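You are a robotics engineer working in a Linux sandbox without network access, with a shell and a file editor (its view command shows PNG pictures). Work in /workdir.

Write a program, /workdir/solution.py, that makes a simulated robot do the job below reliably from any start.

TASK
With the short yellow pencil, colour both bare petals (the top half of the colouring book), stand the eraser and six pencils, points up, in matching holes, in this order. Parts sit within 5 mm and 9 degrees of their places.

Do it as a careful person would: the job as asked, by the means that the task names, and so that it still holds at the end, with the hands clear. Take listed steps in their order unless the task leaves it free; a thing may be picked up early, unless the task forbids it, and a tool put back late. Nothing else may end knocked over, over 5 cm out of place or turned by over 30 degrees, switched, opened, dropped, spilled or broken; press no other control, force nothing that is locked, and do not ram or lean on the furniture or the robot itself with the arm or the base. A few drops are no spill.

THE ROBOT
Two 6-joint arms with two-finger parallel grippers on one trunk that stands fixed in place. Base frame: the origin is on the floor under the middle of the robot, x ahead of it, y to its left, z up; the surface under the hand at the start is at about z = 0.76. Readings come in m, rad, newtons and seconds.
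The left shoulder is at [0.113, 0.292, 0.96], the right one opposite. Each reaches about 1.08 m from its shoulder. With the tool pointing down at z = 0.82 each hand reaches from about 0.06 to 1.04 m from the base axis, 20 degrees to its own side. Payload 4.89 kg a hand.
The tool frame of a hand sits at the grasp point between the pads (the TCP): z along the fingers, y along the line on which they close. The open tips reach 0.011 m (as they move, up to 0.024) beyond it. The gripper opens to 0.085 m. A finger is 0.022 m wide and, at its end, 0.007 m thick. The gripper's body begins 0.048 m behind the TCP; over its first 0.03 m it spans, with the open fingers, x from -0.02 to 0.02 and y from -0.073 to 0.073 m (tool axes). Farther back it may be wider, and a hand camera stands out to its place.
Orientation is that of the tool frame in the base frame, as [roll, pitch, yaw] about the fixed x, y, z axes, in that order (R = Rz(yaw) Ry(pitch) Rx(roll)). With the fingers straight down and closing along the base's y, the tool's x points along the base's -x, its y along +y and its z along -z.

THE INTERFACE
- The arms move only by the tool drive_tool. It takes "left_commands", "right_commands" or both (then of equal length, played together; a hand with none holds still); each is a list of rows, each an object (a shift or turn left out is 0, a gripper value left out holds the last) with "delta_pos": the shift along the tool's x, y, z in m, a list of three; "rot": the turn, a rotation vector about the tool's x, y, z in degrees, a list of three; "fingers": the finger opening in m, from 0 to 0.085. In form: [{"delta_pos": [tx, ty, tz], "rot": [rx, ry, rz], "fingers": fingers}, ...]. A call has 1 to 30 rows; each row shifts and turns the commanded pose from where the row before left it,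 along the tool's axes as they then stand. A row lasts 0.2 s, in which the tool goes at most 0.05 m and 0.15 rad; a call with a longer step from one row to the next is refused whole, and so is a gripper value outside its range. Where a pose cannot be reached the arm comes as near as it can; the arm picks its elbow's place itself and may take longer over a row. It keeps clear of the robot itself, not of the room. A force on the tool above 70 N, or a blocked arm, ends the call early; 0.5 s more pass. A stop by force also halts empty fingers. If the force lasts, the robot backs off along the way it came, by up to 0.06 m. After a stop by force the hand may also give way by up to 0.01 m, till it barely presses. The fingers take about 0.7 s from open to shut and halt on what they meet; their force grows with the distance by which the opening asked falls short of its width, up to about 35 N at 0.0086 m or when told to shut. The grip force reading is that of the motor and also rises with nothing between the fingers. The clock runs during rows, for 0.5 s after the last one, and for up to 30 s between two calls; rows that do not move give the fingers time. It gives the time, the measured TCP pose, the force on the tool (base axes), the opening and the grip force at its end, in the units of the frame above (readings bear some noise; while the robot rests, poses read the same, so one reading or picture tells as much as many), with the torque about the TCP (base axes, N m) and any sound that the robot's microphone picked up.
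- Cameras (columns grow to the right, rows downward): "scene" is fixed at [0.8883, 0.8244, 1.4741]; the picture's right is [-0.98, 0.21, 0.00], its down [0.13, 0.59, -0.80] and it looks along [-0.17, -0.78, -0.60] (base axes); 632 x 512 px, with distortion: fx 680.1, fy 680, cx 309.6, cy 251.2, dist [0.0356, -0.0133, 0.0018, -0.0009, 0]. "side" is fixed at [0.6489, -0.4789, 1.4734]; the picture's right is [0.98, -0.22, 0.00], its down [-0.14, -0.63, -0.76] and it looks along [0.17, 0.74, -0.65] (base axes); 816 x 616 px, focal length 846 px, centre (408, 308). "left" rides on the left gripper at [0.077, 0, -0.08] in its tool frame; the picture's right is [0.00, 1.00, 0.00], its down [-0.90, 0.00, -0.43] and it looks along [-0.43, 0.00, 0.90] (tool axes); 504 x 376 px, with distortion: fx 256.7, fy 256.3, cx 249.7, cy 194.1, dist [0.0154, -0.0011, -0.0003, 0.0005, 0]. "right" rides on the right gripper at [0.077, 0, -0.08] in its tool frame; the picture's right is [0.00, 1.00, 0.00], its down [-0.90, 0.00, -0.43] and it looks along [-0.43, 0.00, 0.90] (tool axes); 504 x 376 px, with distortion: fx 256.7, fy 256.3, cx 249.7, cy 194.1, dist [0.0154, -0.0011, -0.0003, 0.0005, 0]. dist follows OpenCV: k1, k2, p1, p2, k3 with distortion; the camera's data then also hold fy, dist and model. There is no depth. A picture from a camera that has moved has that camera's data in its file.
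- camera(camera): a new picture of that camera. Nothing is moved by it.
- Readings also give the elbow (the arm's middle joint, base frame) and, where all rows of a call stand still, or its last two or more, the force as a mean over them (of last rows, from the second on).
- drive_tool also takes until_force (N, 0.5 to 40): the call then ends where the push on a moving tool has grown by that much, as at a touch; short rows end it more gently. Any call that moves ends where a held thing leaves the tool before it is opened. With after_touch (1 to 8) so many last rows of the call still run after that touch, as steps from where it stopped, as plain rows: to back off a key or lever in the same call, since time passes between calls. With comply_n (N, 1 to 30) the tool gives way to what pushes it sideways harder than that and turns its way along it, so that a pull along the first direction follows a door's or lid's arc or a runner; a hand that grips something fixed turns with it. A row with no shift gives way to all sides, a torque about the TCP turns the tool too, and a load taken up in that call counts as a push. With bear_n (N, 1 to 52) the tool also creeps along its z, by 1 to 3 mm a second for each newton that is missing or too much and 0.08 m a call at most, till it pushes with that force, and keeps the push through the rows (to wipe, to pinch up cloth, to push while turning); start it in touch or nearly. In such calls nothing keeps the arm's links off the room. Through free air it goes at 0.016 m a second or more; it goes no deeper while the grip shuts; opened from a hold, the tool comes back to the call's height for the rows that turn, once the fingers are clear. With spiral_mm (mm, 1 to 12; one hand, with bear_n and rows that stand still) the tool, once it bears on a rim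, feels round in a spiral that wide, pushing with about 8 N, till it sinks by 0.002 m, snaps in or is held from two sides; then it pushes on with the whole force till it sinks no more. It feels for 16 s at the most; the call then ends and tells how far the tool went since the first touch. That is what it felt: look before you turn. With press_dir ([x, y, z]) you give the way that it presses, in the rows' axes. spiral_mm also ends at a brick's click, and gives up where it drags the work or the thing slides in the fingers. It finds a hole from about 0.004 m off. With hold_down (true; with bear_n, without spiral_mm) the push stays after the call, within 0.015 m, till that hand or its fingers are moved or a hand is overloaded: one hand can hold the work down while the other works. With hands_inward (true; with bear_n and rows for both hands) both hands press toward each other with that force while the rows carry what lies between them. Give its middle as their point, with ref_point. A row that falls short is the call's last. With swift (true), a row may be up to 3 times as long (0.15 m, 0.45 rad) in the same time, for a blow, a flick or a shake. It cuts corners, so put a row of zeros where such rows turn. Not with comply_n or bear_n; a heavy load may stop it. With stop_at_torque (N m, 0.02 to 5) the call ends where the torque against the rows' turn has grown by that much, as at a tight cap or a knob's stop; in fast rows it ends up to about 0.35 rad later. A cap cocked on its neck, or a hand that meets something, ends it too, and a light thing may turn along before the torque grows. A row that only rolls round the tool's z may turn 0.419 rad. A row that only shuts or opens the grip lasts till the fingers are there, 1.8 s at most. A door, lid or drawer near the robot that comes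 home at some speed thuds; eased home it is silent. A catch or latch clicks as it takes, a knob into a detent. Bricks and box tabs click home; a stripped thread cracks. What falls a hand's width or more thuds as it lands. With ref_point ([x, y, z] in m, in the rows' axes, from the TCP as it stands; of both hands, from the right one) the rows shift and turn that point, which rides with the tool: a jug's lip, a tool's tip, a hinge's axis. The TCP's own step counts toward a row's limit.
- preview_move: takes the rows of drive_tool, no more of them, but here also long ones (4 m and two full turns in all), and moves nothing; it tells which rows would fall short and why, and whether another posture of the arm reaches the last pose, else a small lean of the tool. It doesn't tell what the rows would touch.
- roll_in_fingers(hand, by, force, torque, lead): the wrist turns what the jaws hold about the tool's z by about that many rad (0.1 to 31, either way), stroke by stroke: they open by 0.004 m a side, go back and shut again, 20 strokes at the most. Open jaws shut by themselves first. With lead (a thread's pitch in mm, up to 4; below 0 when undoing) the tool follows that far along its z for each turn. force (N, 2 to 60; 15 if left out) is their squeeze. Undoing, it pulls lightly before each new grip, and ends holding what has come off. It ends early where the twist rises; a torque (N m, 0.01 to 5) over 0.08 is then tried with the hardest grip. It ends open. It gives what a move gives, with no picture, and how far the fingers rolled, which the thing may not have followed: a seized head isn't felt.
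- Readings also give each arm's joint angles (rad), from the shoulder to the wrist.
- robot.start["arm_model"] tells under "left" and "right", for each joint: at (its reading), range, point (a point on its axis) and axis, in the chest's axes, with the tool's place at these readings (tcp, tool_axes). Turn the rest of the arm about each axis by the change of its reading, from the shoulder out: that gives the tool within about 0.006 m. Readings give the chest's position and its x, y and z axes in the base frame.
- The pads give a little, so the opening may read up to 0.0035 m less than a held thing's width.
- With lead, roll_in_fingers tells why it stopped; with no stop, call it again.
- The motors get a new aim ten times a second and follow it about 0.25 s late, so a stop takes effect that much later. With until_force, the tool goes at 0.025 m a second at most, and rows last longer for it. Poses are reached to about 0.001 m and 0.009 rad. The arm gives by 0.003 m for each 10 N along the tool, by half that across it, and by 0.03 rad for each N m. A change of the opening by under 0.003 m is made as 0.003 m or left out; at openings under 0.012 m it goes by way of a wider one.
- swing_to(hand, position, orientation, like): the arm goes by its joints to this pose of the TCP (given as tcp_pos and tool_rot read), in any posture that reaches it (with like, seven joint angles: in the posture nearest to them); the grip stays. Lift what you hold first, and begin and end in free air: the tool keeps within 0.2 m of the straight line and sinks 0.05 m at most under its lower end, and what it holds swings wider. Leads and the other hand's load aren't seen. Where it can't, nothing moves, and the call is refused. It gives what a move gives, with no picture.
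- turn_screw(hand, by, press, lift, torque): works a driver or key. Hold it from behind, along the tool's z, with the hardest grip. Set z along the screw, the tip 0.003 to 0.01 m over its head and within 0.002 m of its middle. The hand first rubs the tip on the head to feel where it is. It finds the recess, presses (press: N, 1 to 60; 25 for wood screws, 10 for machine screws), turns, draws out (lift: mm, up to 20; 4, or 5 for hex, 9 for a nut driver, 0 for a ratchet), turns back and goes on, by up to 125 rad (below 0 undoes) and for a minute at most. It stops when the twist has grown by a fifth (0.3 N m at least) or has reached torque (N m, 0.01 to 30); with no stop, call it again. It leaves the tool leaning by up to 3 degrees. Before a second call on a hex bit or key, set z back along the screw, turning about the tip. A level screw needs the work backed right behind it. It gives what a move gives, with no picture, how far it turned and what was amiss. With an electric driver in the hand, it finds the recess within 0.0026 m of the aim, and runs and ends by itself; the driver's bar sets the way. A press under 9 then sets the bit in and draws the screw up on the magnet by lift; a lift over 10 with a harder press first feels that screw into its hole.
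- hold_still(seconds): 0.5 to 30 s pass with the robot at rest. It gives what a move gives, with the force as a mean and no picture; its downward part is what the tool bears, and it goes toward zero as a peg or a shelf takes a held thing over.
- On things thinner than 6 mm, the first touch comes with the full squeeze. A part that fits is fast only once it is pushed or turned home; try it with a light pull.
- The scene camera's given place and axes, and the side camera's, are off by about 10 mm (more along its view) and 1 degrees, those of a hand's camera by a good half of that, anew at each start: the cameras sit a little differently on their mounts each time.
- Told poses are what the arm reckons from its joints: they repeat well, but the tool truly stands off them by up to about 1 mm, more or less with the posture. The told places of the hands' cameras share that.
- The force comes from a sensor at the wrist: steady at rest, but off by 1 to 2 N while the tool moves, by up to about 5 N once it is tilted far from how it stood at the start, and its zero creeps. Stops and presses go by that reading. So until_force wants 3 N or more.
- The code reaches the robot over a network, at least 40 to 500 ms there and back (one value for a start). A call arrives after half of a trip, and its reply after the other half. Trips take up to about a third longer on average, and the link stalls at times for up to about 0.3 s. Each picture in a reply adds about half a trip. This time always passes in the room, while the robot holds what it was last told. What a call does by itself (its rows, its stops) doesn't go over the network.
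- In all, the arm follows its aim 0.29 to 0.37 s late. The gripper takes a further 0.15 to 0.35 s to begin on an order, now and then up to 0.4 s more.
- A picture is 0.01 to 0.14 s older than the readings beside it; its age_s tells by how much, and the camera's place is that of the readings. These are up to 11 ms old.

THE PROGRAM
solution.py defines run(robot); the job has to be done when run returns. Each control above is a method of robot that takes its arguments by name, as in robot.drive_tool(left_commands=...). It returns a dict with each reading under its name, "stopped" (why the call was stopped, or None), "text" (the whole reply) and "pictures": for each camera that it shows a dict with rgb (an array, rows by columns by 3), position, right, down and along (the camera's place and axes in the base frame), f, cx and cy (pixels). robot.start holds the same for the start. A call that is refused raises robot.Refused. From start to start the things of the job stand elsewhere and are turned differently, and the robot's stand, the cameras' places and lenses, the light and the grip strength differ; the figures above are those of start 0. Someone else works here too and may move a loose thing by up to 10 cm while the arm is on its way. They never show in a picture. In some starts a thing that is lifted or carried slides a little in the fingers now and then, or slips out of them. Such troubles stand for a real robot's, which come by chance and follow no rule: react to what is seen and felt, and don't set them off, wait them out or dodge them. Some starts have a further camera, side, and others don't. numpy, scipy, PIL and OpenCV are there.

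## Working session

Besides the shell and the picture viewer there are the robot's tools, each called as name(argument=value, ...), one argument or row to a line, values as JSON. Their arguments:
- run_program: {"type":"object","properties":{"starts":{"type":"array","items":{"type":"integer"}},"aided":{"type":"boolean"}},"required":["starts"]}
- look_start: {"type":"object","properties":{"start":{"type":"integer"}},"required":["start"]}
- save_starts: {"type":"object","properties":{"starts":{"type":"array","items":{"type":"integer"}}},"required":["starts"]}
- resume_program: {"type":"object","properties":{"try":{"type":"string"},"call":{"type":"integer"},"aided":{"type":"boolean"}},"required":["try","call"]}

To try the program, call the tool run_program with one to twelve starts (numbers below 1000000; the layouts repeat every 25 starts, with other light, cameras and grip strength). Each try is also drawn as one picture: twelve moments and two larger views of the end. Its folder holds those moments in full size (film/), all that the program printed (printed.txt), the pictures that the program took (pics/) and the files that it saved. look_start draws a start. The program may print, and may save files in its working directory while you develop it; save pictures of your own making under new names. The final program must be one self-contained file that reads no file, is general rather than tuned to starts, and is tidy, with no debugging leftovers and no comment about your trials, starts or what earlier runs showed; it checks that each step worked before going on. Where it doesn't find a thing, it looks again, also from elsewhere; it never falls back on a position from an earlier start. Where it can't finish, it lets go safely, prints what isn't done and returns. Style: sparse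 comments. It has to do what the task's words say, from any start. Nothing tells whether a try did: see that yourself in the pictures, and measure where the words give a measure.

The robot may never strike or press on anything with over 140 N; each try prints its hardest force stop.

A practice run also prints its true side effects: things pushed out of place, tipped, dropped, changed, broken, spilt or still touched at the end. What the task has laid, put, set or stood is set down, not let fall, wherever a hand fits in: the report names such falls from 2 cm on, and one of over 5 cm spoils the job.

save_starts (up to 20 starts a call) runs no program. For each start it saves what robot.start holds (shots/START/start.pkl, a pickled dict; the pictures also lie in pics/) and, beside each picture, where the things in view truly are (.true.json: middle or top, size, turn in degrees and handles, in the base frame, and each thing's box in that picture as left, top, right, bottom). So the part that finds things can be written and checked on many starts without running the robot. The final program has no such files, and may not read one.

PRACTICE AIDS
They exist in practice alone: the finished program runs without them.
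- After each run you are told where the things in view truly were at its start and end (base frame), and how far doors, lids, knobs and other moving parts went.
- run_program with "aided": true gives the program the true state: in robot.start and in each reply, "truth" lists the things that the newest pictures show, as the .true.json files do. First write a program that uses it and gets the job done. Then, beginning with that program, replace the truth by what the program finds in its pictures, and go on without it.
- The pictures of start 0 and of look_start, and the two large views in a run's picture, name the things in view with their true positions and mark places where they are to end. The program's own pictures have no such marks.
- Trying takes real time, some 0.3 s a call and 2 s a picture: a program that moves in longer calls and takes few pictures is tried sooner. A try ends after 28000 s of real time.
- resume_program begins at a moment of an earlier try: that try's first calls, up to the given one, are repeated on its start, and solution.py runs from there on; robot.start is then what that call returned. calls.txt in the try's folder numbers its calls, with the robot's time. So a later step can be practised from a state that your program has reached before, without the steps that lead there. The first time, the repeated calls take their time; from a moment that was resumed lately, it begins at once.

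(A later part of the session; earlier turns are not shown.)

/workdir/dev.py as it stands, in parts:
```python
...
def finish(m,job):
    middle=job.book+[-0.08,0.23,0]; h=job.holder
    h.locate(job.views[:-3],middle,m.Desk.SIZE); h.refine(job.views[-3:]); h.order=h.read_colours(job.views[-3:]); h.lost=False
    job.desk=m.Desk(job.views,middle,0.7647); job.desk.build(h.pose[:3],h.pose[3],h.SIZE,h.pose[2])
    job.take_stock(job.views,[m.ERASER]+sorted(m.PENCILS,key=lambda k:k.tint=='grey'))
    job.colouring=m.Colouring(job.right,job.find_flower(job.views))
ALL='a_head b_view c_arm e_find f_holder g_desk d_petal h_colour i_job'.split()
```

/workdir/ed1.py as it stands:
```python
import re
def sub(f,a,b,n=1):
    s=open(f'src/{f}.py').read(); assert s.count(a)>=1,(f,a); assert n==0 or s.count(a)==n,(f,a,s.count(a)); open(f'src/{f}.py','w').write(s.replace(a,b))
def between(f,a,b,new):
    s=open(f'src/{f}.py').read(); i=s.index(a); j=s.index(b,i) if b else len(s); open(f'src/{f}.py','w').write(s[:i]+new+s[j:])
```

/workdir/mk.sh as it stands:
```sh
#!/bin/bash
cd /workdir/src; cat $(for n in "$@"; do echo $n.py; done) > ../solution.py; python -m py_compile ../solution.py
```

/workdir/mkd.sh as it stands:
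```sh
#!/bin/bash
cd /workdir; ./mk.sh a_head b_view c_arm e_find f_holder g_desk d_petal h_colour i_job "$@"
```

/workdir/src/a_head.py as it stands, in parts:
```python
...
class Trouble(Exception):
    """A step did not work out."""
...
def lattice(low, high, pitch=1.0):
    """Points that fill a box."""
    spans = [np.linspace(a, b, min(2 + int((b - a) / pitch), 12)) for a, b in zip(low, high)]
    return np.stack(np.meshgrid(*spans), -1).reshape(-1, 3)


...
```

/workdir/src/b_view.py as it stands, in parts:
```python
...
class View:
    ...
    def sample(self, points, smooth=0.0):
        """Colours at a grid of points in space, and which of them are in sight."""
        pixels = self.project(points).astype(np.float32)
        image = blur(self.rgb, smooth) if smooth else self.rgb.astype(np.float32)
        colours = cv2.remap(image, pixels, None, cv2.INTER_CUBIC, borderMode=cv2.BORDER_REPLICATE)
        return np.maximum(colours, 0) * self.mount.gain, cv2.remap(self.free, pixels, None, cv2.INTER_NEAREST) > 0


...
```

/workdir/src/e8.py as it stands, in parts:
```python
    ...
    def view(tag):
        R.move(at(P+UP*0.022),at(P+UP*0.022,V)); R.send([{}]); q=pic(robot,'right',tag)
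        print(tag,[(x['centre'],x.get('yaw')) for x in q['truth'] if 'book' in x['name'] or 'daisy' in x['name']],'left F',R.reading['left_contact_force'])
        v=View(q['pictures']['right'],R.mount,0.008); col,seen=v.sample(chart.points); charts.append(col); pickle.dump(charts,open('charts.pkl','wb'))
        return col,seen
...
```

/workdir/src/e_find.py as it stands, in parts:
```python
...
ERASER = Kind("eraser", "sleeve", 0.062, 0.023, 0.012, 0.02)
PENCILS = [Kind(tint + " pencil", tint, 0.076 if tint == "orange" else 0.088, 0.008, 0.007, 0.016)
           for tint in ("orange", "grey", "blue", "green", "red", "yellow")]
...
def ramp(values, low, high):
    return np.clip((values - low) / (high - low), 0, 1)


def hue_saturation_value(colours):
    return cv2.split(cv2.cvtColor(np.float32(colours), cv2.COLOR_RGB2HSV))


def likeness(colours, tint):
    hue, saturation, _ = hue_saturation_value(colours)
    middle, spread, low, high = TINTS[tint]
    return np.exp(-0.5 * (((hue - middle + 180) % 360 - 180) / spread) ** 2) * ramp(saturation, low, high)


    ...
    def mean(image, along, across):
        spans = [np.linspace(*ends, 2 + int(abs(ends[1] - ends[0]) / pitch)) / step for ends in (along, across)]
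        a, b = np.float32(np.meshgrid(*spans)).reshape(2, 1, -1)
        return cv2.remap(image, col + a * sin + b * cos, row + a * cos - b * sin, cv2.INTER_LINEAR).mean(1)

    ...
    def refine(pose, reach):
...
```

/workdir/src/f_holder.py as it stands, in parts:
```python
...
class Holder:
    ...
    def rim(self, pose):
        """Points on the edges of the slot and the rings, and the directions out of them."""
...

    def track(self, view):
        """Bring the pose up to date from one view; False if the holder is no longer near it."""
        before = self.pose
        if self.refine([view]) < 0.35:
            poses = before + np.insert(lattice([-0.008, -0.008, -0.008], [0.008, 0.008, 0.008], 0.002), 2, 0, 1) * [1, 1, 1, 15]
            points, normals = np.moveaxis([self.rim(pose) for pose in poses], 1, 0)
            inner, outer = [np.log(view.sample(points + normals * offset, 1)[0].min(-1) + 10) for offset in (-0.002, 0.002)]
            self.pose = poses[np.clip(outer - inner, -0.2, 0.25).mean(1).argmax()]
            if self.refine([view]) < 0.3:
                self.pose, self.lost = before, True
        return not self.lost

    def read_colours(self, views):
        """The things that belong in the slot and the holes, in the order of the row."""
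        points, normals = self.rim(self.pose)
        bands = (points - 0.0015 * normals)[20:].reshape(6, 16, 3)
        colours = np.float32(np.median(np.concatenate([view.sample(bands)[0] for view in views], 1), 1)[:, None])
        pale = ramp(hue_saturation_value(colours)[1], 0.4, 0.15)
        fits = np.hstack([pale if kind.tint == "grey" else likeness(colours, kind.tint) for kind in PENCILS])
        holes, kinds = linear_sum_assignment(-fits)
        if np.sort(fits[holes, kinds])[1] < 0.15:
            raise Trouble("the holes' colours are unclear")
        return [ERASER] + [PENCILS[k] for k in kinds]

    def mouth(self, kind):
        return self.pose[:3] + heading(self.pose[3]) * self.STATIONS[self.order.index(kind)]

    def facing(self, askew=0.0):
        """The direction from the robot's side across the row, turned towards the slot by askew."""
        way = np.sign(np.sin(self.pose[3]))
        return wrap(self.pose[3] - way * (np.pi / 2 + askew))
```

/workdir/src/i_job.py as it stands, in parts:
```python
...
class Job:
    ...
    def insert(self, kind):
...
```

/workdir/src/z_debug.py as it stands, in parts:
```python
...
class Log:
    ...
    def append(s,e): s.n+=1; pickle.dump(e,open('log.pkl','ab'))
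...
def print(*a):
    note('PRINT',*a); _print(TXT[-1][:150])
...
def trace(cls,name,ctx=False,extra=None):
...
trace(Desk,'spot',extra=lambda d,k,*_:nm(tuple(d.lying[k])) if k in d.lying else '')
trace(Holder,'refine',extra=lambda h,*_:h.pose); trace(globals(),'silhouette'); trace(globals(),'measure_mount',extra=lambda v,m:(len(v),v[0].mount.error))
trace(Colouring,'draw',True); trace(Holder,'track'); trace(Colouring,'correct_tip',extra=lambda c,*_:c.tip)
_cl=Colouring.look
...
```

```bash
cd /workdir; cat > ed.py <<'E'
from ed1 import *
between('f_holder','    def track','    def mouth','''    def track(self, view):
        """Bring the pose up to date from one view; False if the holder is no longer near it."""
        before = self.pose
        poses = before + np.insert(lattice([-0.008, -0.008, -0.008], [0.008, 0.008, 0.008], 0.002), 2, 0, 1) * [1, 1, 1, 15]
        points, normals = np.moveaxis([self.rim(pose) for pose in poses], 1, 0)
        inner, outer = [np.log(view.sample(points + normals * side, 1)[0].min(-1) + 10) for side in (-0.002, 0.002)]
        fits = []
        for self.pose in (before, poses[np.clip(outer - inner, -0.2, 0.25).mean(1).argmax()]):
            self.refine([view])
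            fits.append((self.refine([view]), self.pose))
        share, self.pose = max(fits, key=lambda fit: fit[0])
        colours = self.ring_colours([view])[range(6), [PENCILS.index(kind) for kind in self.order[1:]]]
        if share < 0.3 or np.median(colours) < 0.15:
            self.pose, self.lost = before, True
        return not self.lost

    def ring_colours(self, views):
        """How much each ring looks like each pencil."""
        points, normals = self.rim(self.pose)
        bands = (points - 0.0015 * normals)[20:].reshape(6, 16, 3)
        colours = np.float32(np.median(np.concatenate([view.sample(bands)[0] for view in views], 1), 1)[:, None])
        pale = ramp(hue_saturation_value(colours)[1], 0.4, 0.15)
        return np.hstack([pale if kind.tint == "grey" else likeness(colours, kind.tint) for kind in PENCILS])

    def read_order(self, views):
        """The things that belong in the slot and the holes, in the order of the row."""
        fits = self.ring_colours(views)
        holes, kinds = linear_sum_assignment(-fits)
        if np.sort(fits[holes, kinds])[1] < 0.15:
            raise Trouble("the holes' colours are unclear")
        return [ERASER] + [PENCILS[k] for k in kinds]

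''')
sub('i_job','read_colours','read_order')
sub('z_debug',"trace(Holder,'refine',extra=lambda h,*_:h.pose); ","")
sub('z_debug',"trace(Holder,'track')","trace(Holder,'track',extra=lambda h,v:(h.pose,round(h.refine([v]),2),np.diag(h.ring_colours([v])).round(1)))")
E
python ed.py; sed -i 's/read_colours/read_order/' dev.py; python t17.py | grep insert | cut -c1-150;  ./mkd.sh z_debug
```

```text
127 insert sleeve [(True, [-0.2, 0.1, 0.1]), (True, [-0.2, 0.2, 0.1]), None, None] 0.28
134 insert orange [(True, [0.2, -0.0, -0.1]), (True, [0.2, -0.0, -0.2]), None, None] 0.25
141 insert grey [(True, [-0.1, 0.1, -0.2]), (True, [-0.1, 0.1, -0.2]), None, None] 0.3
148 insert blue [(True, [0.3, -0.2, -0.2]), (True, [0.2, -0.2, -0.1]), None, None] 0.28
155 insert green [(True, [-1.5, 0.1, 1.0]), (True, [-1.6, 0.1, 1.0]), None, None] 0.3
162 insert red [(True, [-1.5, -0.1, 1.2]), (True, [-1.5, -0.1, 1.2]), None, None] 0.27
169 insert yellow [(True, [-1.9, 0.4, 1.1]), (True, [-1.9, 0.3, 1.0]), None, None] 0.27
82 insert sleeve [(True, [-0.3, -0.3, -0.0]), (True, [-0.3, -0.3, 0.0]), None, None] 0.26
89 insert orange [(True, [0.2, 0.2, -0.6]), (True, [0.3, 0.2, -0.5]), None, None] 0.26
96 insert grey [(True, [-4.3, -4.4, -2.7]), (True, [-4.5, -4.3, -2.6]), None, None] 0.28
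101 insert grey [(True, [-4.3, -4.6, -2.7]), (True, [-4.3, -4.5, -2.7]), None, None] 0.26
106 insert grey [(True, [-4.2, -4.8, -2.7]), (True, [-4.2, -4.9, -2.7]), None, None] 0.28
111 insert grey [(True, [-4.4, -4.7, -2.8]), (True, [-4.3, -4.7, -2.8]), None, None] 0.27
118 insert blue [(True, [-4.5, -4.6, -2.5]), (True, [-4.5, -4.6, -2.5]), None, None] 0.28
123 insert blue [(True, [-4.7, -4.6, -2.4]), (True, [-4.8, -4.5, -2.5]), None, None] 0.3
128 insert blue [(True, [-4.6, -4.9, -2.5]), (True, [-4.6, -5.0, -2.4]), None, None] 0.29
133 insert blue [(True, [-3.3, -3.2, -2.9]), (True, [-3.3, -3.1, -2.9]), None, None] 0.29
253 insert red [(True, [-3.1, -3.1, -3.0]), (True, [-3.1, -3.1, -3.1]), None, None] 0.27
260 insert yellow [(True, [-3.4, -2.8, -3.0]), (True, [-3.3, -2.9, -3.0]), None, None] 0.32
```

run_program(
  starts=[2,4,9,12,16,23],
  aided=true,
)

```text
start 2: the program ran to its end; ended at 912 s after 468 calls; force stops 0; side effects: none; picture: runs/018_start2/film.png
truly, at the start (base frame, m): short yellow pencil middle [0.88, 0.009, 0.768], turned 85.0 degrees; top half of the colouring book middle [0.896, -0.031, 0.764], turned to -0.0 degrees (shut 0.0, open 178.0); white eraser middle [0.705, 0.156, 0.766], turned -61.0 degrees; short red pencil middle [0.694, 0.285, 0.763], turned 93.0 degrees; short green pencil middle [0.901, 0.154, 0.763], turned -163.0 degrees; short blue pencil middle [0.819, 0.209, 0.763], turned 11.0 degrees; short grey pencil middle [0.71, 0.004, 0.763], turned 86.0 degrees; worn orange pencil middle [0.843, 0.105, 0.763], turned 17.0 degrees; pencil tin lid middle [0.823, 0.39, 0.778], turned to -0.0 degrees (shut 0.0, open 112.0); blue pencil tin middle [0.825, 0.39, 0.768], turned -90.0 degrees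; rubber stamp middle [0.81, 0.59, 0.798], turned -82.0 degrees; pearl hair pin middle [0.793, -0.252, 0.763], turned -20.0 degrees
truly, at the end (base frame, m): short yellow pencil middle [1.012, 0.246, 0.814], turned 115.0 degrees; top half of the colouring book middle [0.896, -0.03, 0.764], turned to -0.0 degrees (shut 0.0, open 178.0); white eraser middle [1.012, 0.123, 0.801], turned -95.0 degrees; short red pencil middle [1.011, 0.226, 0.814], turned -166.0 degrees; short green pencil middle [1.012, 0.207, 0.814], turned 90.0 degrees; short blue pencil middle [1.011, 0.186, 0.814], turned 88.0 degrees; short grey pencil middle [1.012, 0.166, 0.814], turned 53.0 degrees; worn orange pencil middle [1.012, 0.146, 0.808], turned -178.0 degrees; rubber stamp middle [0.81, 0.59, 0.798], turned -82.0 degrees
truly, parts that move: top half of the colouring book turns from 0 (shut) to 178 (open) degrees: -0 at the start, -0 to -0 on the way, -0 at the end; pencil tin lid turns from 0 (shut) to 112 (open) degrees: -0 at the start, -0 to -0 on the way, -0 at the end; sharpener switch slides from 0 (shut) to 16 (open) mm: 0 at the start, 0 to 0 on the way, 0 at the end; shavings drawer slides from 0 (shut) to 42 (open) mm: 0 at the start, 0 to 0 on the way, 0 at the end; ink pad lid turns from 0 (shut) to 112 (open) degrees: -0 at the start, -0 to -0 on the way, -0 at the end
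t272 PRINT rise: the arm fell short
t340 PRINT stow: the eraser has shifted in the fingers
t370 PRINT stow: the eraser has shifted in the fingers
t912 PRINT Done.

start 4: the program ran to its end; ended at 913 s after 474 calls; force stops 0; side effects: none; picture: runs/018_start4/film.png
truly, at the start (base frame, m): short yellow pencil middle [0.872, 0.096, 0.767], turned -162.0 degrees; top half of the colouring book middle [0.896, -0.031, 0.764], turned to -0.0 degrees (shut 0.0, open 178.0); white eraser middle [0.921, 0.166, 0.766], turned -49.0 degrees; short red pencil middle [0.704, 0.264, 0.763], turned 55.0 degrees; short green pencil middle [0.684, 0.083, 0.763], turned 94.0 degrees; short blue pencil middle [0.81, 0.196, 0.763], turned 5.0 degrees; short grey pencil middle [0.81, 0.226, 0.763], turned -2.0 degrees; worn orange pencil middle [0.766, 0.109, 0.763], turned 0.0 degrees; pearl hair pin middle [0.793, -0.252, 0.763], turned -20.0 degrees; sharpener switch middle [0.842, -0.372, 0.87], slid to 0.0 (shut 0.0, open 0.016); electric pencil sharpener middle [0.815, -0.38, 0.812], turned -90.0 degrees; shavings drawer middle [0.797, -0.38, 0.784], slid to 0.0 (shut 0.0, open 0.042); pearl hair pin middle [0.882, -0.161, 0.763], turned -90.0 degrees
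truly, at the end (base frame, m): short yellow pencil middle [1.012, 0.246, 0.814], turned -125.0 degrees; top half of the colouring book middle [0.897, -0.031, 0.764], turned to -0.0 degrees (shut 0.0, open 178.0); white eraser middle [1.013, 0.122, 0.801], turned -68.0 degrees; short red pencil middle [1.012, 0.226, 0.814], turned 62.0 degrees; short green pencil middle [1.012, 0.206, 0.814], turned 75.0 degrees; short blue pencil middle [1.013, 0.186, 0.814], turned 86.0 degrees; short grey pencil middle [1.013, 0.166, 0.814], turned 57.0 degrees; worn orange pencil middle [1.012, 0.146, 0.808], turned 138.0 degrees; rubber stamp middle [0.81, 0.59, 0.798], turned -82.0 degrees
truly, parts that move: top half of the colouring book turns from 0 (shut) to 178 (open) degrees: -0 at the start, -0 to -0 on the way, -0 at the end; sharpener switch slides from 0 (shut) to 16 (open) mm: 0 at the start, 0 to 0 on the way, 0 at the end; shavings drawer slides from 0 (shut) to 42 (open) mm: 0 at the start, 0 to 0 on the way, 0 at the end; pencil tin lid turns from 0 (shut) to 112 (open) degrees: -0 at the start, -0 to -0 on the way, -0 at the end; ink pad lid turns from 0 (shut) to 112 (open) degrees: -0 at the start, -0 to -0 on the way, -0 at the end
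t122 PRINT colour: missed the yellow pencil
t284 PRINT rise: stopped in row 3 (left hand): the held thing left the tool; the commanded pose is now the measured one
t355 PRINT stow: the eraser has shifted in the fingers
t435 PRINT stow: missed the orange pencil
t914 PRINT Done.

start 9: the program ran to its end; ended at 1167 s after 659 calls; force stops 0; side effects: none; picture: runs/018_start9/film.png
truly, at the start (base frame, m): short yellow pencil middle [0.793, -0.041, 0.768], turned 4.0 degrees; top half of the colouring book middle [0.896, -0.081, 0.764], turned to -0.0 degrees (shut 0.0, open 178.0); white eraser middle [0.876, 0.117, 0.766], turned -149.0 degrees; short red pencil middle [0.72, 0.138, 0.763], turned -63.0 degrees; short green pencil middle [0.729, 0.256, 0.763], turned 101.0 degrees; short blue pencil middle [0.743, 0.008, 0.765], turned 33.0 degrees; short grey pencil middle [0.871, 0.202, 0.763], turned -6.0 degrees; worn orange pencil middle [0.823, 0.063, 0.763], turned 0.0 degrees; pencil tin lid middle [0.823, 0.34, 0.778], turned to -0.0 degrees (shut 0.0, open 112.0); blue pencil tin middle [0.825, 0.34, 0.768], turned -90.0 degrees; rubber stamp middle [0.81, 0.54, 0.798], turned -82.0 degrees
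truly, at the end (base frame, m): short yellow pencil middle [1.012, 0.196, 0.814], turned -4.0 degrees; top half of the colouring book middle [0.896, -0.08, 0.764], turned to -0.0 degrees (shut 0.0, open 178.0); white eraser middle [1.012, 0.074, 0.801], turned -89.0 degrees; short red pencil middle [1.012, 0.176, 0.814], turned 61.0 degrees; short green pencil middle [1.012, 0.156, 0.814], turned 76.0 degrees; short blue pencil middle [1.012, 0.136, 0.814], turned 102.0 degrees; short grey pencil middle [1.012, 0.116, 0.814], turned 68.0 degrees; worn orange pencil middle [1.012, 0.096, 0.808], turned 168.0 degrees; rubber stamp middle [0.81, 0.54, 0.798], turned -82.0 degrees; shavings drawer middle [0.797, -0.43, 0.784], slid to 0.0 (shut 0.0, open 0.042); electric pencil sharpener middle [0.815, -0.43, 0.812], turned -90.0 degrees; sharpener switch middle [0.842, -0.422, 0.87], slid to 0.0 (shut 0.0, open 0.016)
truly, parts that move: top half of the colouring book turns from 0 (shut) to 178 (open) degrees: -0 at the start, -0 to -0 on the way, -0 at the end; pencil tin lid turns from 0 (shut) to 112 (open) degrees: -0 at the start, -0 to -0 on the way, -0 at the end; sharpener switch slides from 0 (shut) to 16 (open) mm: 0 at the start, 0 to 0 on the way, 0 at the end; shavings drawer slides from 0 (shut) to 42 (open) mm: 0 at the start, 0 to 0 on the way, 0 at the end; ink pad lid turns from 0 (shut) to 112 (open) degrees: -0 at the start, -0 to -0 on the way, -0 at the end
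t271 PRINT rise: stopped in row 3 (left hand): the held thing left the tool; the commanded pose is now the measured one
t487 PRINT stow: the grey pencil was not there
t946 PRINT stow: the yellow pencil did not go into its hole
t1089 PRINT stow: the yellow pencil did not go into its hole
t1166 PRINT Done.

start 12: the program ran to its end; ended at 1197 s after 670 calls; force stops 0; side effects: none; picture: runs/018_start12/film.png
truly, at the start (base frame, m): short yellow pencil middle [0.706, 0.074, 0.763], turned -145.0 degrees; top half of the colouring book middle [0.796, -0.081, 0.764], turned to -0.0 degrees (shut 0.0, open 178.0); white eraser middle [0.817, 0.126, 0.766], turned 78.0 degrees; short red pencil middle [0.688, 0.14, 0.763], turned -2.0 degrees; short green pencil middle [0.596, 0.072, 0.763], turned -99.0 degrees; short blue pencil middle [0.677, 0.171, 0.763], turned -1.0 degrees; short grey pencil middle [0.674, 0.213, 0.763], turned 25.0 degrees; worn orange pencil middle [0.673, 0.087, 0.763], turned 10.0 degrees; pencil tin lid middle [0.723, 0.34, 0.778], turned to -0.0 degrees (shut 0.0, open 112.0); pearl hair pin middle [0.693, -0.302, 0.763], turned -20.0 degrees; sharpener switch middle [0.742, -0.422, 0.87], slid to 0.0 (shut 0.0, open 0.016); pearl hair pin middle [0.782, -0.211, 0.763], turned -90.0 degrees; blue pencil tin middle [0.725, 0.34, 0.768], turned -90.0 degrees; colouring book middle [0.794, -0.064, 0.761], turned -90.0 degrees; red fabric rose middle [0.832, -0.239, 0.783], turned -90.0 degrees; white fabric blossom middle [0.792, -0.281, 0.769], turned -90.0 degrees
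truly, at the end (base frame, m): short yellow pencil middle [0.912, 0.196, 0.814], turned -5.0 degrees; top half of the colouring book middle [0.797, -0.079, 0.764], turned to -0.0 degrees (shut 0.0, open 178.0); white eraser middle [0.912, 0.072, 0.801], turned -77.0 degrees; short red pencil middle [0.912, 0.176, 0.814], turned -144.0 degrees; short green pencil middle [0.912, 0.156, 0.814], turned 10.0 degrees; short blue pencil middle [0.912, 0.135, 0.814], turned 27.0 degrees; short grey pencil middle [0.912, 0.116, 0.814], turned 78.0 degrees; worn orange pencil middle [0.913, 0.096, 0.808], turned 131.0 degrees; sharpener switch middle [0.742, -0.422, 0.87], slid to 0.0 (shut 0.0, open 0.016); electric pencil sharpener middle [0.715, -0.43, 0.812], turned -90.0 degrees; rubber stamp middle [0.71, 0.54, 0.798], turned -82.0 degrees; shavings drawer middle [0.697, -0.43, 0.784], slid to 0.0 (shut 0.0, open 0.042); pearl hair pin middle [0.693, -0.302, 0.763], turned -20.0 degrees; pencil tin lid middle [0.723, 0.34, 0.778], turned to -0.0 degrees (shut 0.0, open 112.0); blue pencil tin middle [0.725, 0.34, 0.768], turned -90.0 degrees; plywood plaque middle [0.71, -0.745, 0.762], turned -84.0 degrees
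truly, parts that move: top half of the colouring book turns from 0 (shut) to 178 (open) degrees: -0 at the start, -0 to -0 on the way, -0 at the end; pencil tin lid turns from 0 (shut) to 112 (open) degrees: -0 at the start, -0 to -0 on the way, -0 at the end; sharpener switch slides from 0 (shut) to 16 (open) mm: 0 at the start, 0 to 0 on the way, 0 at the end; shavings drawer slides from 0 (shut) to 42 (open) mm: 0 at the start, 0 to 0 on the way, 0 at the end; ink pad lid turns from 0 (shut) to 112 (open) degrees: -0 at the start, -0 to -0 on the way, -0 at the end
t156 PRINT colour: missed the yellow pencil
t418 PRINT rise: the arm fell short
t818 PRINT stow: the green pencil did not stay upright
t1130 PRINT stow: the yellow pencil did not go into its hole
t1197 PRINT Done.

start 16: the program ran to its end; ended at 1003 s after 494 calls; force stops 0; side effects: none; picture: runs/018_start16/film.png
truly, at the start (base frame, m): short yellow pencil middle [0.714, 0.023, 0.768], turned -104.0 degrees; top half of the colouring book middle [0.796, -0.081, 0.764], turned to -0.0 degrees (shut 0.0, open 178.0); white eraser middle [0.747, 0.138, 0.766], turned 13.0 degrees; short red pencil middle [0.611, -0.13, 0.763], turned 171.0 degrees; short green pencil middle [0.8, 0.075, 0.763], turned 31.0 degrees; short blue pencil middle [0.717, 0.227, 0.763], turned -179.0 degrees; short grey pencil middle [0.574, 0.145, 0.763], turned -14.0 degrees; worn orange pencil middle [0.634, 0.024, 0.763], turned 98.0 degrees; pencil tin lid middle [0.723, 0.34, 0.778], turned to -0.0 degrees (shut 0.0, open 112.0); blue pencil tin middle [0.725, 0.34, 0.768], turned -90.0 degrees; rubber stamp middle [0.71, 0.54, 0.798], turned -82.0 degrees; pearl hair pin middle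 [0.782, -0.211, 0.763], turned -90.0 degrees; pearl hair pin middle [0.693, -0.302, 0.763], turned -20.0 degrees; colouring book middle [0.794, -0.064, 0.761], turned -90.0 degrees; red fabric rose middle [0.832, -0.239, 0.783], turned -90.0 degrees; sharpener switch middle [0.742, -0.422, 0.87], slid to 0.0 (shut 0.0, open 0.016)
truly, at the end (base frame, m): short yellow pencil middle [0.912, 0.195, 0.814], turned -125.0 degrees; top half of the colouring book middle [0.797, -0.081, 0.764], turned to -0.0 degrees (shut 0.0, open 178.0); white eraser middle [0.914, 0.073, 0.801], turned -63.0 degrees; short red pencil middle [0.913, 0.176, 0.814], turned 71.0 degrees; short green pencil middle [0.913, 0.156, 0.814], turned 46.0 degrees; short blue pencil middle [0.913, 0.135, 0.814], turned 109.0 degrees; short grey pencil middle [0.913, 0.116, 0.814], turned 82.0 degrees; worn orange pencil middle [0.913, 0.096, 0.808], turned 146.0 degrees; rubber stamp middle [0.71, 0.54, 0.798], turned -82.0 degrees; electric pencil sharpener middle [0.715, -0.43, 0.812], turned -90.0 degrees; shavings drawer middle [0.697, -0.43, 0.784], slid to 0.0 (shut 0.0, open 0.042); pearl hair pin middle [0.693, -0.302, 0.763], turned -20.0 degrees; pencil tin lid middle [0.723, 0.34, 0.778], turned to -0.0 degrees (shut 0.0, open 112.0); blue pencil tin middle [0.725, 0.34, 0.768], turned -90.0 degrees; plywood plaque middle [0.71, -0.745, 0.762], turned -84.0 degrees
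truly, parts that move: top half of the colouring book turns from 0 (shut) to 178 (open) degrees: -0 at the start, -0 to -0 on the way, -0 at the end; pencil tin lid turns from 0 (shut) to 112 (open) degrees: -0 at the start, -0 to -0 on the way, -0 at the end; sharpener switch slides from 0 (shut) to 16 (open) mm: 0 at the start, 0 to 0 on the way, 0 at the end; shavings drawer slides from 0 (shut) to 42 (open) mm: 0 at the start, 0 to 0 on the way, 0 at the end; ink pad lid turns from 0 (shut) to 112 (open) degrees: -0 at the start, -0 to -0 on the way, -0 at the end
t346 PRINT rise: stopped in row 3 (left hand): the held thing left the tool; the commanded pose is now the measured one
t1003 PRINT Done.

start 23: the program ran to its end; ended at 957 s after 519 calls; force stops 0; side effects: none; picture: runs/018_start23/film.png
truly, at the start (base frame, m): short yellow pencil middle [0.812, 0.143, 0.763], turned -178.0 degrees; top half of the colouring book middle [0.846, -0.131, 0.764], turned to -0.0 degrees (shut 0.0, open 178.0); white eraser middle [0.884, 0.085, 0.766], turned -18.0 degrees; short red pencil middle [0.746, 0.102, 0.763], turned 5.0 degrees; short green pencil middle [0.782, 0.051, 0.763], turned -14.0 degrees; short blue pencil middle [0.869, 0.23, 0.763], turned 94.0 degrees; short grey pencil middle [0.636, 0.02, 0.763], turned -92.0 degrees; worn orange pencil middle [0.858, 0.01, 0.763], turned -172.0 degrees; pencil tin lid middle [0.773, 0.29, 0.778], turned to -0.0 degrees (shut 0.0, open 112.0); blue pencil tin middle [0.775, 0.29, 0.768], turned -90.0 degrees; pearl hair pin middle [0.832, -0.261, 0.763], turned -90.0 degrees; colouring book middle [0.844, -0.114, 0.761], turned -90.0 degrees; pearl hair pin middle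 [0.743, -0.352, 0.763], turned -20.0 degrees; rubber stamp middle [0.76, 0.49, 0.798], turned -82.0 degrees; red fabric rose middle [0.882, -0.289, 0.783], turned -90.0 degrees; white fabric blossom middle [0.842, -0.331, 0.769], turned -90.0 degrees
truly, at the end (base frame, m): short yellow pencil middle [0.962, 0.145, 0.814], turned -120.0 degrees; top half of the colouring book middle [0.847, -0.13, 0.764], turned to -0.0 degrees (shut 0.0, open 178.0); white eraser middle [0.963, 0.023, 0.801], turned -70.0 degrees; short red pencil middle [0.962, 0.126, 0.814], turned 91.0 degrees; short green pencil middle [0.962, 0.106, 0.814], turned 69.0 degrees; short blue pencil middle [0.962, 0.086, 0.814], turned 80.0 degrees; short grey pencil middle [0.961, 0.066, 0.814], turned 64.0 degrees; worn orange pencil middle [0.962, 0.045, 0.808], turned 114.0 degrees; shavings drawer middle [0.747, -0.48, 0.784], slid to 0.0 (shut 0.0, open 0.042); electric pencil sharpener middle [0.765, -0.48, 0.812], turned -90.0 degrees; sharpener switch middle [0.792, -0.472, 0.87], slid to 0.0 (shut 0.0, open 0.016); rubber stamp middle [0.76, 0.49, 0.798], turned -82.0 degrees; pearl hair pin middle [0.743, -0.352, 0.763], turned -20.0 degrees
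truly, parts that move: top half of the colouring book turns from 0 (shut) to 178 (open) degrees: -0 at the start, -0 to -0 on the way, -0 at the end; pencil tin lid turns from 0 (shut) to 112 (open) degrees: -0 at the start, -0 to -0 on the way, -0 at the end; sharpener switch slides from 0 (shut) to 16 (open) mm: 0 at the start, 0 to 0 on the way, 0 at the end; shavings drawer slides from 0 (shut) to 42 (open) mm: 0 at the start, 0 to 0 on the way, 0 at the end; ink pad lid turns from 0 (shut) to 112 (open) degrees: -0 at the start, -0 to -0 on the way, -0 at the end
t274 PRINT rise: stopped in row 3 (left hand): the held thing left the tool; the commanded pose is now the measured one
t542 PRINT stow: missed the blue pencil
t569 PRINT stow: the blue pencil slipped from the fingers
t841 PRINT stow: the yellow pencil slipped from the fingers
t957 PRINT Done.
```

```bash
cd /workdir; cat > probes.py <<'E'
import sys,glob,re
for f in sorted(glob.glob(f'runs/{sys.argv[1]}_*/trace.txt')):
    print(f); cur=None
    for l in open(f):
        if '> insert' in l: 
            if cur: print(cur)
            cur='  '+l.split()[0]+' '+l.split()[-1]+':'
        elif cur and 'PROBE' in l and 'lower' in l:
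            v=[float(x) for x in l.split('PROBE [')[1].split(']')[0].split()]
            n=cur.count('(')
            if n<7 or v[2]<-4: cur+=' (%.1f,%.1f,%.1f)'%tuple(v)
            else: cur+='('
        elif cur and 'silhouette' in l and cur.endswith(':'):
            cur+=' sil'+l.split('->')[1].strip().replace('(','').replace(')','')
    print(cur)
E
python probes.py 018
```

```text
runs/018_start12/trace.txt
  t506 sleeve: sil1.0243,0.0020 (0.7,-1.2,-28.6)
  t580 orange: sil0.7816,-0.0012 (0.7,-0.4,1.2) (0.8,-0.1,1.2) (0.3,-0.2,0.7) (0.4,-0.3,0.7) (0.2,-0.0,-26.7)
  t667 grey: sil0.4254,-0.0004 (0.1,-0.0,-0.0) (-0.5,0.3,-27.2)
  t743 blue: sil0.7881,-0.0008 (-0.1,-0.8,0.2) (-0.3,-0.2,-26.9)
  t875 green: sil0.9612,-0.0008 (-0.3,0.4,-0.2) (-0.1,0.3,-27.5)
  t950 red: sil1.0507,0.0012 (-0.5,-0.2,-27.0)
  t1030 yellow: sil0.8069,0.0016 (-1.0,0.3,2.1) (-1.0,0.3,2.0) (-0.3,0.3,2.1) (-0.2,0.2,2.1) (-0.5,0.1,2.0) (-0.7,0.2,2.1) (-0.2,0.3,2.0)(((((((((((((((((
  t1170 yellow: sil0.8229,-0.0008 (-0.3,-0.4,-27.1)
runs/018_start16/trace.txt
  t433 sleeve: sil1.3265,0.0016 (0.8,-0.0,-0.6) (0.7,-0.1,-0.6) (0.5,0.1,-0.5) (0.8,-0.0,-0.8) (1.0,-0.3,-0.5) (0.8,-0.2,-0.9) (1.3,0.4,-27.2)
  t551 orange: sil0.9825,-0.0004 (0.4,-0.2,-27.1)
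  t628 grey: sil0.8770,-0.0008 (0.0,-1.0,-27.3)
  t713 blue: sil1.0551,-0.0004 (0.3,-1.1,-27.4)
  t792 green: sil1.2633,-0.0004 (0.5,-0.5,0.5) (0.2,-0.3,0.2) (0.3,-0.7,-26.9)
  t884 red: sil1.2854,0.0004 (-0.0,-1.2,0.1) (-0.4,-1.1,-0.4) (-0.1,-0.4,-27.3)
  t976 yellow: sil1.1071,-0.0008 (-0.5,-1.0,-27.1)
runs/018_start2/trace.txt
  t418 sleeve: sil1.1808,0.0024 (0.1,0.2,-28.4)
  t490 orange: sil0.8438,-0.0016 (-0.1,0.3,-24.4)
  t572 grey: sil0.5276,0.0000 (-1.0,-0.6,-27.6)
  t646 blue: sil0.9039,-0.0008 (-0.4,-0.5,-27.4)
  t727 green: sil1.0581,-0.0012 (-0.2,0.0,-26.8)
  t808 red: sil1.1497,0.0008 (-0.7,-0.6,-27.7)
  t888 yellow: sil0.9038,-0.0004 (-0.2,-1.3,-26.5)
runs/018_start23/trace.txt
  t355 sleeve: sil1.0939,-0.0008 (1.3,0.4,-26.3)
  t432 orange: sil0.6689,-0.0008 (0.7,-0.8,0.3) (0.5,-0.2,-27.2)
  t508 grey: sil0.4755,-0.0012 (0.5,-0.4,-27.6)
  t627 blue: sil0.8547,-0.0004 (0.5,-0.7,-0.7) (0.2,-0.8,-1.2) (-0.3,-0.3,-0.8) (0.1,-0.0,-28.4)
  t710 green: sil1.0241,-0.0008 (-0.2,-0.6,-0.5) (0.1,-0.4,-28.0)
  t785 red: sil1.0822,-0.0004 (0.5,-0.8,0.3) (0.8,-0.9,0.1) (0.8,-0.7,-0.0) (-0.9,0.2,1.1) (0.6,-0.6,-0.4) (0.6,-0.3,-27.7)
  t901 yellow: sil0.8742,-0.0020 (-0.6,-0.8,2.4) (-0.7,-0.6,2.2) (0.5,-0.6,1.3) (0.6,-0.7,1.6) (0.3,-0.7,1.2) (0.4,-0.7,0.9) (0.5,-0.7,0.9)( (0.4,-0.2,-26.2)
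runs/018_start4/trace.txt
  t401 sleeve: sil1.4532,0.0020 (0.9,0.2,-29.4)
  t493 orange: sil1.0611,-0.0004 (0.4,-0.0,-27.8)
  t567 grey: sil1.0204,0.0000 (0.4,0.1,-27.6)
  t641 blue: sil1.2497,-0.0004 (0.4,0.3,-27.8)
  t726 green: sil1.5103,-0.0008 (0.9,0.1,-27.6)
  t801 red: sil1.4291,-0.0004 (0.5,-0.4,-0.2) (0.4,-0.6,-27.8)
  t886 yellow: sil1.2896,-0.0004 (-0.1,-0.6,-27.4)
runs/018_start9/trace.txt
  t364 sleeve: sil1.3567,0.0016 (0.6,0.4,-28.5)
  t439 orange: sil0.9358,-0.0008 (0.8,0.1,-26.9)
  t520 grey: sil0.8816,-0.0008 (0.8,-0.2,-28.2)
  t596 blue: sil1.1532,-0.0012 (0.4,-0.1,-27.7)
  t680 green: sil1.3423,-0.0004 (0.6,-0.0,-0.7) (-0.1,-0.0,-0.9) (0.5,0.5,-28.1)
  t761 red: sil1.3249,-0.0008 (0.7,-0.0,-27.8)
  t843 yellow: sil1.1132,-0.0016 (-1.7,-0.1,1.2) (-0.2,-0.0,1.0) (-0.3,0.1,1.2) (-0.3,0.8,0.9) (-0.4,0.4,1.1) (-0.6,0.6,0.9) (-0.0,0.3,0.9)(((((((((((((((((
  t986 yellow: sil1.1350,0.0008 (-1.0,0.2,0.7) (-1.0,0.1,0.5) (0.5,0.2,-0.5) (0.4,-0.1,-0.4) (-0.1,-0.4,-0.5) (-0.8,0.9,0.6) (-0.8,1.1,0.3)(((((((((((((((((
  t1130 yellow: sil1.0822,-0.0008 (0.5,-0.6,-0.6) (-0.6,1.0,1.0) (0.2,0.1,-0.6) (-0.0,-0.1,-27.8)
```

```bash
cd /workdir; cat > tr.sh <<'E'
#!/bin/bash
awk -v a=$2 -v b=$3 '{t=substr($1,2)+0} t>=a&&t<=b' runs/$1/trace.txt | grep -v " F \[" | sed -E 's/ +/ /g; s/# # //; s/\[ /[/g; s/ \]/]/g' | cut -c1-${4:-150}
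E
chmod +x tr.sh; ./tr.sh 018_start12 995 1042; ./tr.sh 018_start12 1054 1062; echo; ./tr.sh 018_start9 826 852; ./tr.sh 018_start9 970 993
```

```text
t995 lower left 0.0350 -> True at [0.5385 0.2113 0.7839] F[-0.2 1.1 0.8] w0.0079 butt [0.5017 0.2355 0.7631]
t996 grip left 0.0160 -> 0.0167 at [0.5384 0.2113 0.7839] F[-0.3 1.2 0.7] w0.0167
t997 > upend yellow -0.5850
t997 > pick left yellow . 0.8500
t997 best_grasp left yellow -> G(0.018,0,-45) 
t1005 TRUE [0.538, 0.212, 0.763] yaw -33.0 tilt 60 [0.758, 0.769] view 106
t1005 spot yellow -> True ([0.5391 0.2112 0.7635],-0.5763,1.1929)
t1005 spot yellow -> True ([0.539 0.2114 0.7635],-0.5763,1.2244)
t1009 lower left 0.0350 -> False at [0.562 0.1962 0.815] F[0.2 -0.5 2.] w0.0160
t1014 lower left 0.0400 -> True at [0.562 0.1961 0.7847] F[0.7 -1. 3.] w0.0160
t1015 grip left 0 -> 0.0079 at [0.562 0.1961 0.7848] F[0.4 -1. 2.3] w0.0079
t1020 TRUE [0.54, 0.211, 0.843] yaw 145.0 tilt 92 [0.798, 0.887] view 107
t1020 silhouette yellow [0.5384 0.2113 0.7999] [-0.0007 0.0001 1.] 0.0070 -> (0.7237,0.0012) 
t1025 lower left 0.0250 -> True at [0.5208 0.2233 0.8327] F[-0.3 3.4 -0.6] w0.0079 butt [0.5385 0.2115 0.7612]
t1027 grip left 0.0190 -> 0.0187 at [0.5208 0.2233 0.8327] F[-0.3 3.4 -0.8] w0.0187
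t1029 TRUE [0.545, 0.209, 0.804] yaw 1.0 tilt 90 [0.76, 0.848] view 108
t1029 silhouette yellow [0.5385 0.2115 0.761] [0. 0. 1.] -> (1.1046,0.0016) 
t1030 grip left 0 -> 0.0068 at [0.5307 0.2268 0.8351] F[0.2 4.1 -1.2] w0.0068
t1030 > insert yellow
t1035 TRUE [0.915, 0.195, 0.875] yaw -125.0 tilt 89 [0.831, 0.92] view 109
t1035 track -> True (array([0.9122, 0.1319, 0.7974, 1.5674]), np.float64(0.52), array([0.7, 1. , 1. , 0.9, 1. , 1.], dtype=float32))
t1035 silhouette yellow [0.9121 0.1966 0.8323] [-0.0003 0.0006 1.] 0.0080 -> (0.8069,0.0016) 
t1040 lower left 0.0450 -> True at [0.8974 0.2055 0.8736] F[0.1 3.6 0.4] w0.0068 butt [0.9116 0.1955 0.7995] PROBE [-1. 0.3 2.1]
t1054 lower left 0.0450 -> True at [0.898 0.2052 0.8735] F[0.2 3.2 -0.2] w0.0068 butt [0.912 0.1953 0.7994] PROBE [-0.5 0.1 2.]
t1058 lower left 0.0450 -> True at [0.8978 0.2053 0.8736] F[0.2 3.2 0.] w0.0068 butt [0.9118 0.1954 0.7995] PROBE [-0.7 0.2 2.1]
t1059 TRUE [0.915, 0.193, 0.876] yaw -76.0 tilt 90 [0.832, 0.92] view 110
t1059 track -> True (array([0.912 , 0.1319, 0.7974, 1.567]), np.float64(0.54), array([0.9, 1. , 0.9, 0.9, 1. , 1.], dtype=float32))
t1059 silhouette yellow [0.9121 0.1954 0.8324] [0.0005 0. 1.] 0.0080 -> (0.8328,0.0012) 

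t826 lower left 0.0400 -> True at [0.6473 0.0532 0.7845] F[1.5 2.7 0.8] w0.0156
t828 grip left 0 -> 0.0080 at [0.6473 0.0532 0.7846] F[1.6 2.4 0.7] w0.0080
t833 TRUE [0.628, 0.072, 0.844] yaw -127.0 tilt 90 [0.8, 0.888] view 84
t833 silhouette yellow [0.6277 0.0715 0.8] [-0.0004 -0.0011 1.] 0.0070 -> (1.2305,-0.0008) 
t838 lower left 0.0250 -> True at [0.6116 0.0853 0.8311] F[-1. -1.9 -1.2] w0.0080 butt [0.6277 0.0712 0.7596]
t840 grip left 0.0190 -> 0.0196 at [0.6116 0.0853 0.8311] F[-1.2 -2.1 -1.8] w0.0196
t842 TRUE [0.628, 0.072, 0.804] yaw 85.0 tilt 90 [0.76, 0.848] view 85
t842 silhouette yellow [0.6277 0.0712 0.7596] [0. 0. 1.] -> (1.3891,-0.0044) 
t843 grip left 0 -> 0.0068 at [0.6219 0.0869 0.8332] F[-1.2 -1.7 -2.6] w0.0068
t843 > insert yellow
t848 TRUE [1.01, 0.197, 0.875] yaw -38.0 tilt 89 [0.831, 0.919] view 86
t848 track -> True (array([1.0107, 0.1327, 0.7972, 1.571]), np.float64(0.58), array([0.9, 1. , 0.9, 0.9, 1. , 1.], dtype=float32))
t848 silhouette yellow [1.0094 0.1961 0.8313] [0.0042 0.0036 1.] 0.0080 -> (1.1132,-0.0016) 
t852 lower left 0.0450 -> True at [0.9958 0.2057 0.872] F[-1.1 -1.9 -1.2] w0.0068 butt [1.009 0.1959 0.7984] PROBE [-1.7 -0.1 1.2]
t970 grip left 0 -> 0.0080 at [0.646 0.052 0.7846] F[1.8 2.6 0.1] w0.0080
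t975 TRUE [0.628, 0.073, 0.845] yaw -142.0 tilt 90 [0.801, 0.889] view 91
t975 silhouette yellow [0.6274 0.0724 0.8003] [0.001 0.0006 1.] 0.0070 -> (1.2378,0.0000) 
t980 lower left 0.0250 -> True at [0.6116 0.0862 0.8301] F[-1.2 -1.9 -2.] w0.0080 butt [0.6276 0.072 0.7586]
t982 grip left 0.0190 -> 0.0196 at [0.6116 0.0862 0.8301] F[-1.2 -2.2 -2.5] w0.0196
t984 TRUE [0.628, 0.072, 0.804] yaw -132.0 tilt 91 [0.76, 0.848] view 92
t984 silhouette yellow [0.6276 0.072 0.759] [0. 0. 1.] -> (1.3594,-0.0040) 
t986 grip left 0 -> 0.0068 at [0.622 0.0883 0.8322] F[-0.4 -2. -2.6] w0.0068
t986 > insert yellow
t990 TRUE [1.01, 0.197, 0.877] yaw -101.0 tilt 90 [0.833, 0.921] view 93
t990 track -> True (array([1.0108, 0.1324, 0.7972, 1.5681]), np.float64(0.54), array([1. , 1. , 1. , 0.9, 0.9, 0.9], dtype=float32))
t990 silhouette yellow [1.01 0.1961 0.8311] [0.001 0.0024 1.] 0.0080 -> (1.1350,0.0008) 
```

```bash
cd /workdir; ./tr.sh 018_start9 843 1170 250 | grep "PROBE\|track\|silh.*0.0080\|> insert" | sed -E 's/.*PROBE//; s/.*track -> True \(array//; s/, np.float.*//; s/.*silh.*->/sil/' | tr '\n' ' '; echo; ./tr.sh 018_start16 433 470 250 | grep "PROBE\|track\|silh\|TRUE" | sed -E 's/.*PROBE//; s/.*track -> True \(array//; s/, np.float.*//; s/.*silh.*->/sil/'| tr '\n' ' '; echo; ./tr.sh 018_start2 325 345; ./tr.sh 018_start4 338 357;  ./tr.sh 018_start12 800 820
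```

```text
t843 > insert yellow ([1.0107, 0.1327, 0.7972, 1.571]) sil (1.1132,-0.0016)   [-1.7 -0.1 1.2]  [-0.2 -0. 1.]  [-0.3 0.1 1.2]  [-0.3 0.8 0.9]  [-0.4 0.4 1.1]  [-0.6 0.6 0.9] ([1.0106, 0.1325, 0.7972, 1.5669]) sil (1.1268,0.0000)   [-0. 0.3 0.9]  [-0.3 0.3 1.]  [-0.4 0.2 0.8]  [-0.6 0.3 1.1]  [0.5 -0.5 0.2]  [0.1 1.4 1.1] ([1.0105, 0.1325, 0.7972, 1.5695]) sil (1.1323,-0.0004)   [0. 1.3 0.9]  [0. 1.2 1.1]  [-0. 1.4 1.]  [0.2 1.1 1.1]  [-0.2 1.2 1.1]  [0.7 0.8 0.9] ([1.0105, 0.1324, 0.7972, 1.5681]) sil (1.1562,-0.0004)   [-1. 0. 0.9]  [-1. 0.1 1.]  [-0.9 -0.1 1.1]  [-1.2 -0.1 1.1]  [-1.1 0. 1.1]  [-0.3 -0.2 1.1] t986 > insert yellow ([1.0108, 0.1324, 0.7972, 1.5681]) sil (1.1350,0.0008)   [-1. 0.2 0.7]  [-1. 0.1 0.5]  [0.5 0.2 -0.5]  [0.4 -0.1 -0.4]  [-0.1 -0.4 -0.5]  [-0.8 0.9 0.6] ([1.0109, 0.1325, 0.7972, 1.5676]) sil (1.1489,0.0000)   [-0.8 1.1 0.3]  [-0.9 1.1 0.5]  [-1. 1.3 0.6]  [-1. 1.3 0.6]  [-0.4 1.1 0.4]  [-0.4 1.1 0.5] ([1.0108, 0.1324, 0.7972, 1.5694]) sil (1.1204,0.0004)   [-0.8 0.8 0.6]  [-1. 0.7 0.6]  [-1. 0.8 0.4]  [-1.1 0.7 0.4]  [-0.5 1. 0.7]  [-0.5 0.7 0.6] ([1.0106, 0.1326, 0.7972, 1.5692]) sil (1.1447,0.0000)   [-0.6 0.5 0.6]  [-0.1 -1. -0.6]  [0.2 1. 0.6]  [0.5 -0.3 -0.7]  [-0.5 -0.6 -0.7]  [0.7 1.3 0.5] t1130 > insert yellow ([1.0103, 0.1329, 0.7972, 1.5687]) sil (1.0822,-0.0008)   [0.5 -0.6 -0.6]  [-0.6 1. 1.]  [0.2 0.1 -0.6]  [-0. -0.1 -27.8] ([1.0104, 0.1321, 0.7972, 1.5723]) 
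t439 TRUE [0.913, 0.073, 0.863] yaw 134.0 tilt 90 [0.832, 0.895] view 54 ([0.9125, 0.1337, 0.7982, 1.5731]) sil (1.3265,0.0016)   [0.8 -0. -0.6]  [0.7 -0.1 -0.6]  [0.5 0.1 -0.5]  [0.8 -0. -0.8]  [1. -0.3 -0.5]  [0.8 -0.2 -0.9] t465 TRUE [0.914, 0.074, 0.863] yaw 160.0 tilt 90 [0.832, 0.894] view 55 ([0.9124, 0.1335, 0.7982, 1.5748]) sil (1.3403,0.0016)  
t328 lower left 0.0359 -> False at [0.6354 0.0748 0.8137] F[0.2 0.2 -0.1] w0.0359
t333 lower left 0.0400 -> True at [0.6356 0.0747 0.7838] F[0.5 0.3 0.5] w0.0359
t335 grip left 0 -> 0.0208 at [0.6358 0.0748 0.7846] F[0.5 0.3 0.] w0.0208
t340 TRUE [0.613, 0.069, 0.834] yaw 103.0 tilt 90 [0.803, 0.865] view 46
t340 silhouette sleeve [0.6125 0.0694 0.8] [-0.0005 0.0039 1.] 0.0120 -> (1.4345,0.0036) 
t340 PRINT stow: the eraser has shifted in the fingers
t341 choose_stage sleeve -> [0.6141 0.0698 0.76] 
t341 choose_stage sleeve -> [0.6141 0.0698 0.76] 
t341 > lay left ([0.6141 0.0698 0.766],0.2217,1.0000)
t339 TRUE [0.601, 0.317, 0.766] yaw 34.0 tilt 0 [0.76, 0.772] view 47
t339 spot sleeve -> True ([0.5997 0.3155 0.766],0.5943,1.4781)
t339 spot sleeve -> True ([0.5995 0.3153 0.766],0.5883,1.4858)
t343 lower left 0.0359 -> False at [0.62 0.3294 0.8136] F[-0.4 0.8 3.2] w0.0361
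t348 lower left 0.0400 -> True at [0.6205 0.3298 0.7839] F[-0.3 0.7 3.4] w0.0361
t350 grip left 0 -> 0.0209 at [0.6206 0.3297 0.7854] F[0. 1.1 3.4] w0.0209
t355 TRUE [0.601, 0.317, 0.834] yaw 62.0 tilt 90 [0.803, 0.865] view 48
t355 silhouette sleeve [0.6007 0.3177 0.7998] [0.0018 -0.0019 1.] 0.0120 -> (1.1122,0.0040) 
t355 PRINT stow: the eraser has shifted in the fingers
t356 choose_stage sleeve -> [0.6022 0.3181 0.76] 
t356 choose_stage sleeve -> [0.6022 0.3181 0.76] 
t356 > lay left ([0.6022 0.3181 0.766],0.5997,1.0000)
t803 lower left 0.0400 -> True at [0.5612 0.1972 0.7844] F[-0.2 -0.6 2.9] w0.0160
t804 grip left 0 -> 0.0079 at [0.5612 0.1972 0.7844] F[0. -0.6 2.2] w0.0079
t809 TRUE [0.538, 0.211, 0.845] yaw 62.0 tilt 90 [0.801, 0.889] view 90
t809 silhouette green [0.538 0.2107 0.8011] [0.0017 0.0019 1.] 0.0070 -> (0.9430,0.0000) 
t812 lower left 0.0250 -> True at [0.5205 0.2227 0.8486] F[-0.8 3.9 1.1] w0.0032 butt [0.5383 0.2107 0.7772]
t813 grip left 0.0190 -> 0.0187 at [0.5203 0.2227 0.8477] F[-0.3 3.6 -0.7] w0.0187
t816 TRUE [0.573, 0.172, 0.763] yaw -48.0 tilt 60 [0.758, 0.769] view 91
t816 silhouette green [0.5383 0.2107 0.761] [0. 0. 1.] -> (0.0317,0.0116) 
t816 grip left 0.0190 -> 0.0187 at [0.5301 0.2248 0.8346] F[0.4 4.6 -1.5] w0.0187
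t818 PRINT stow: the green pencil did not stay upright
```

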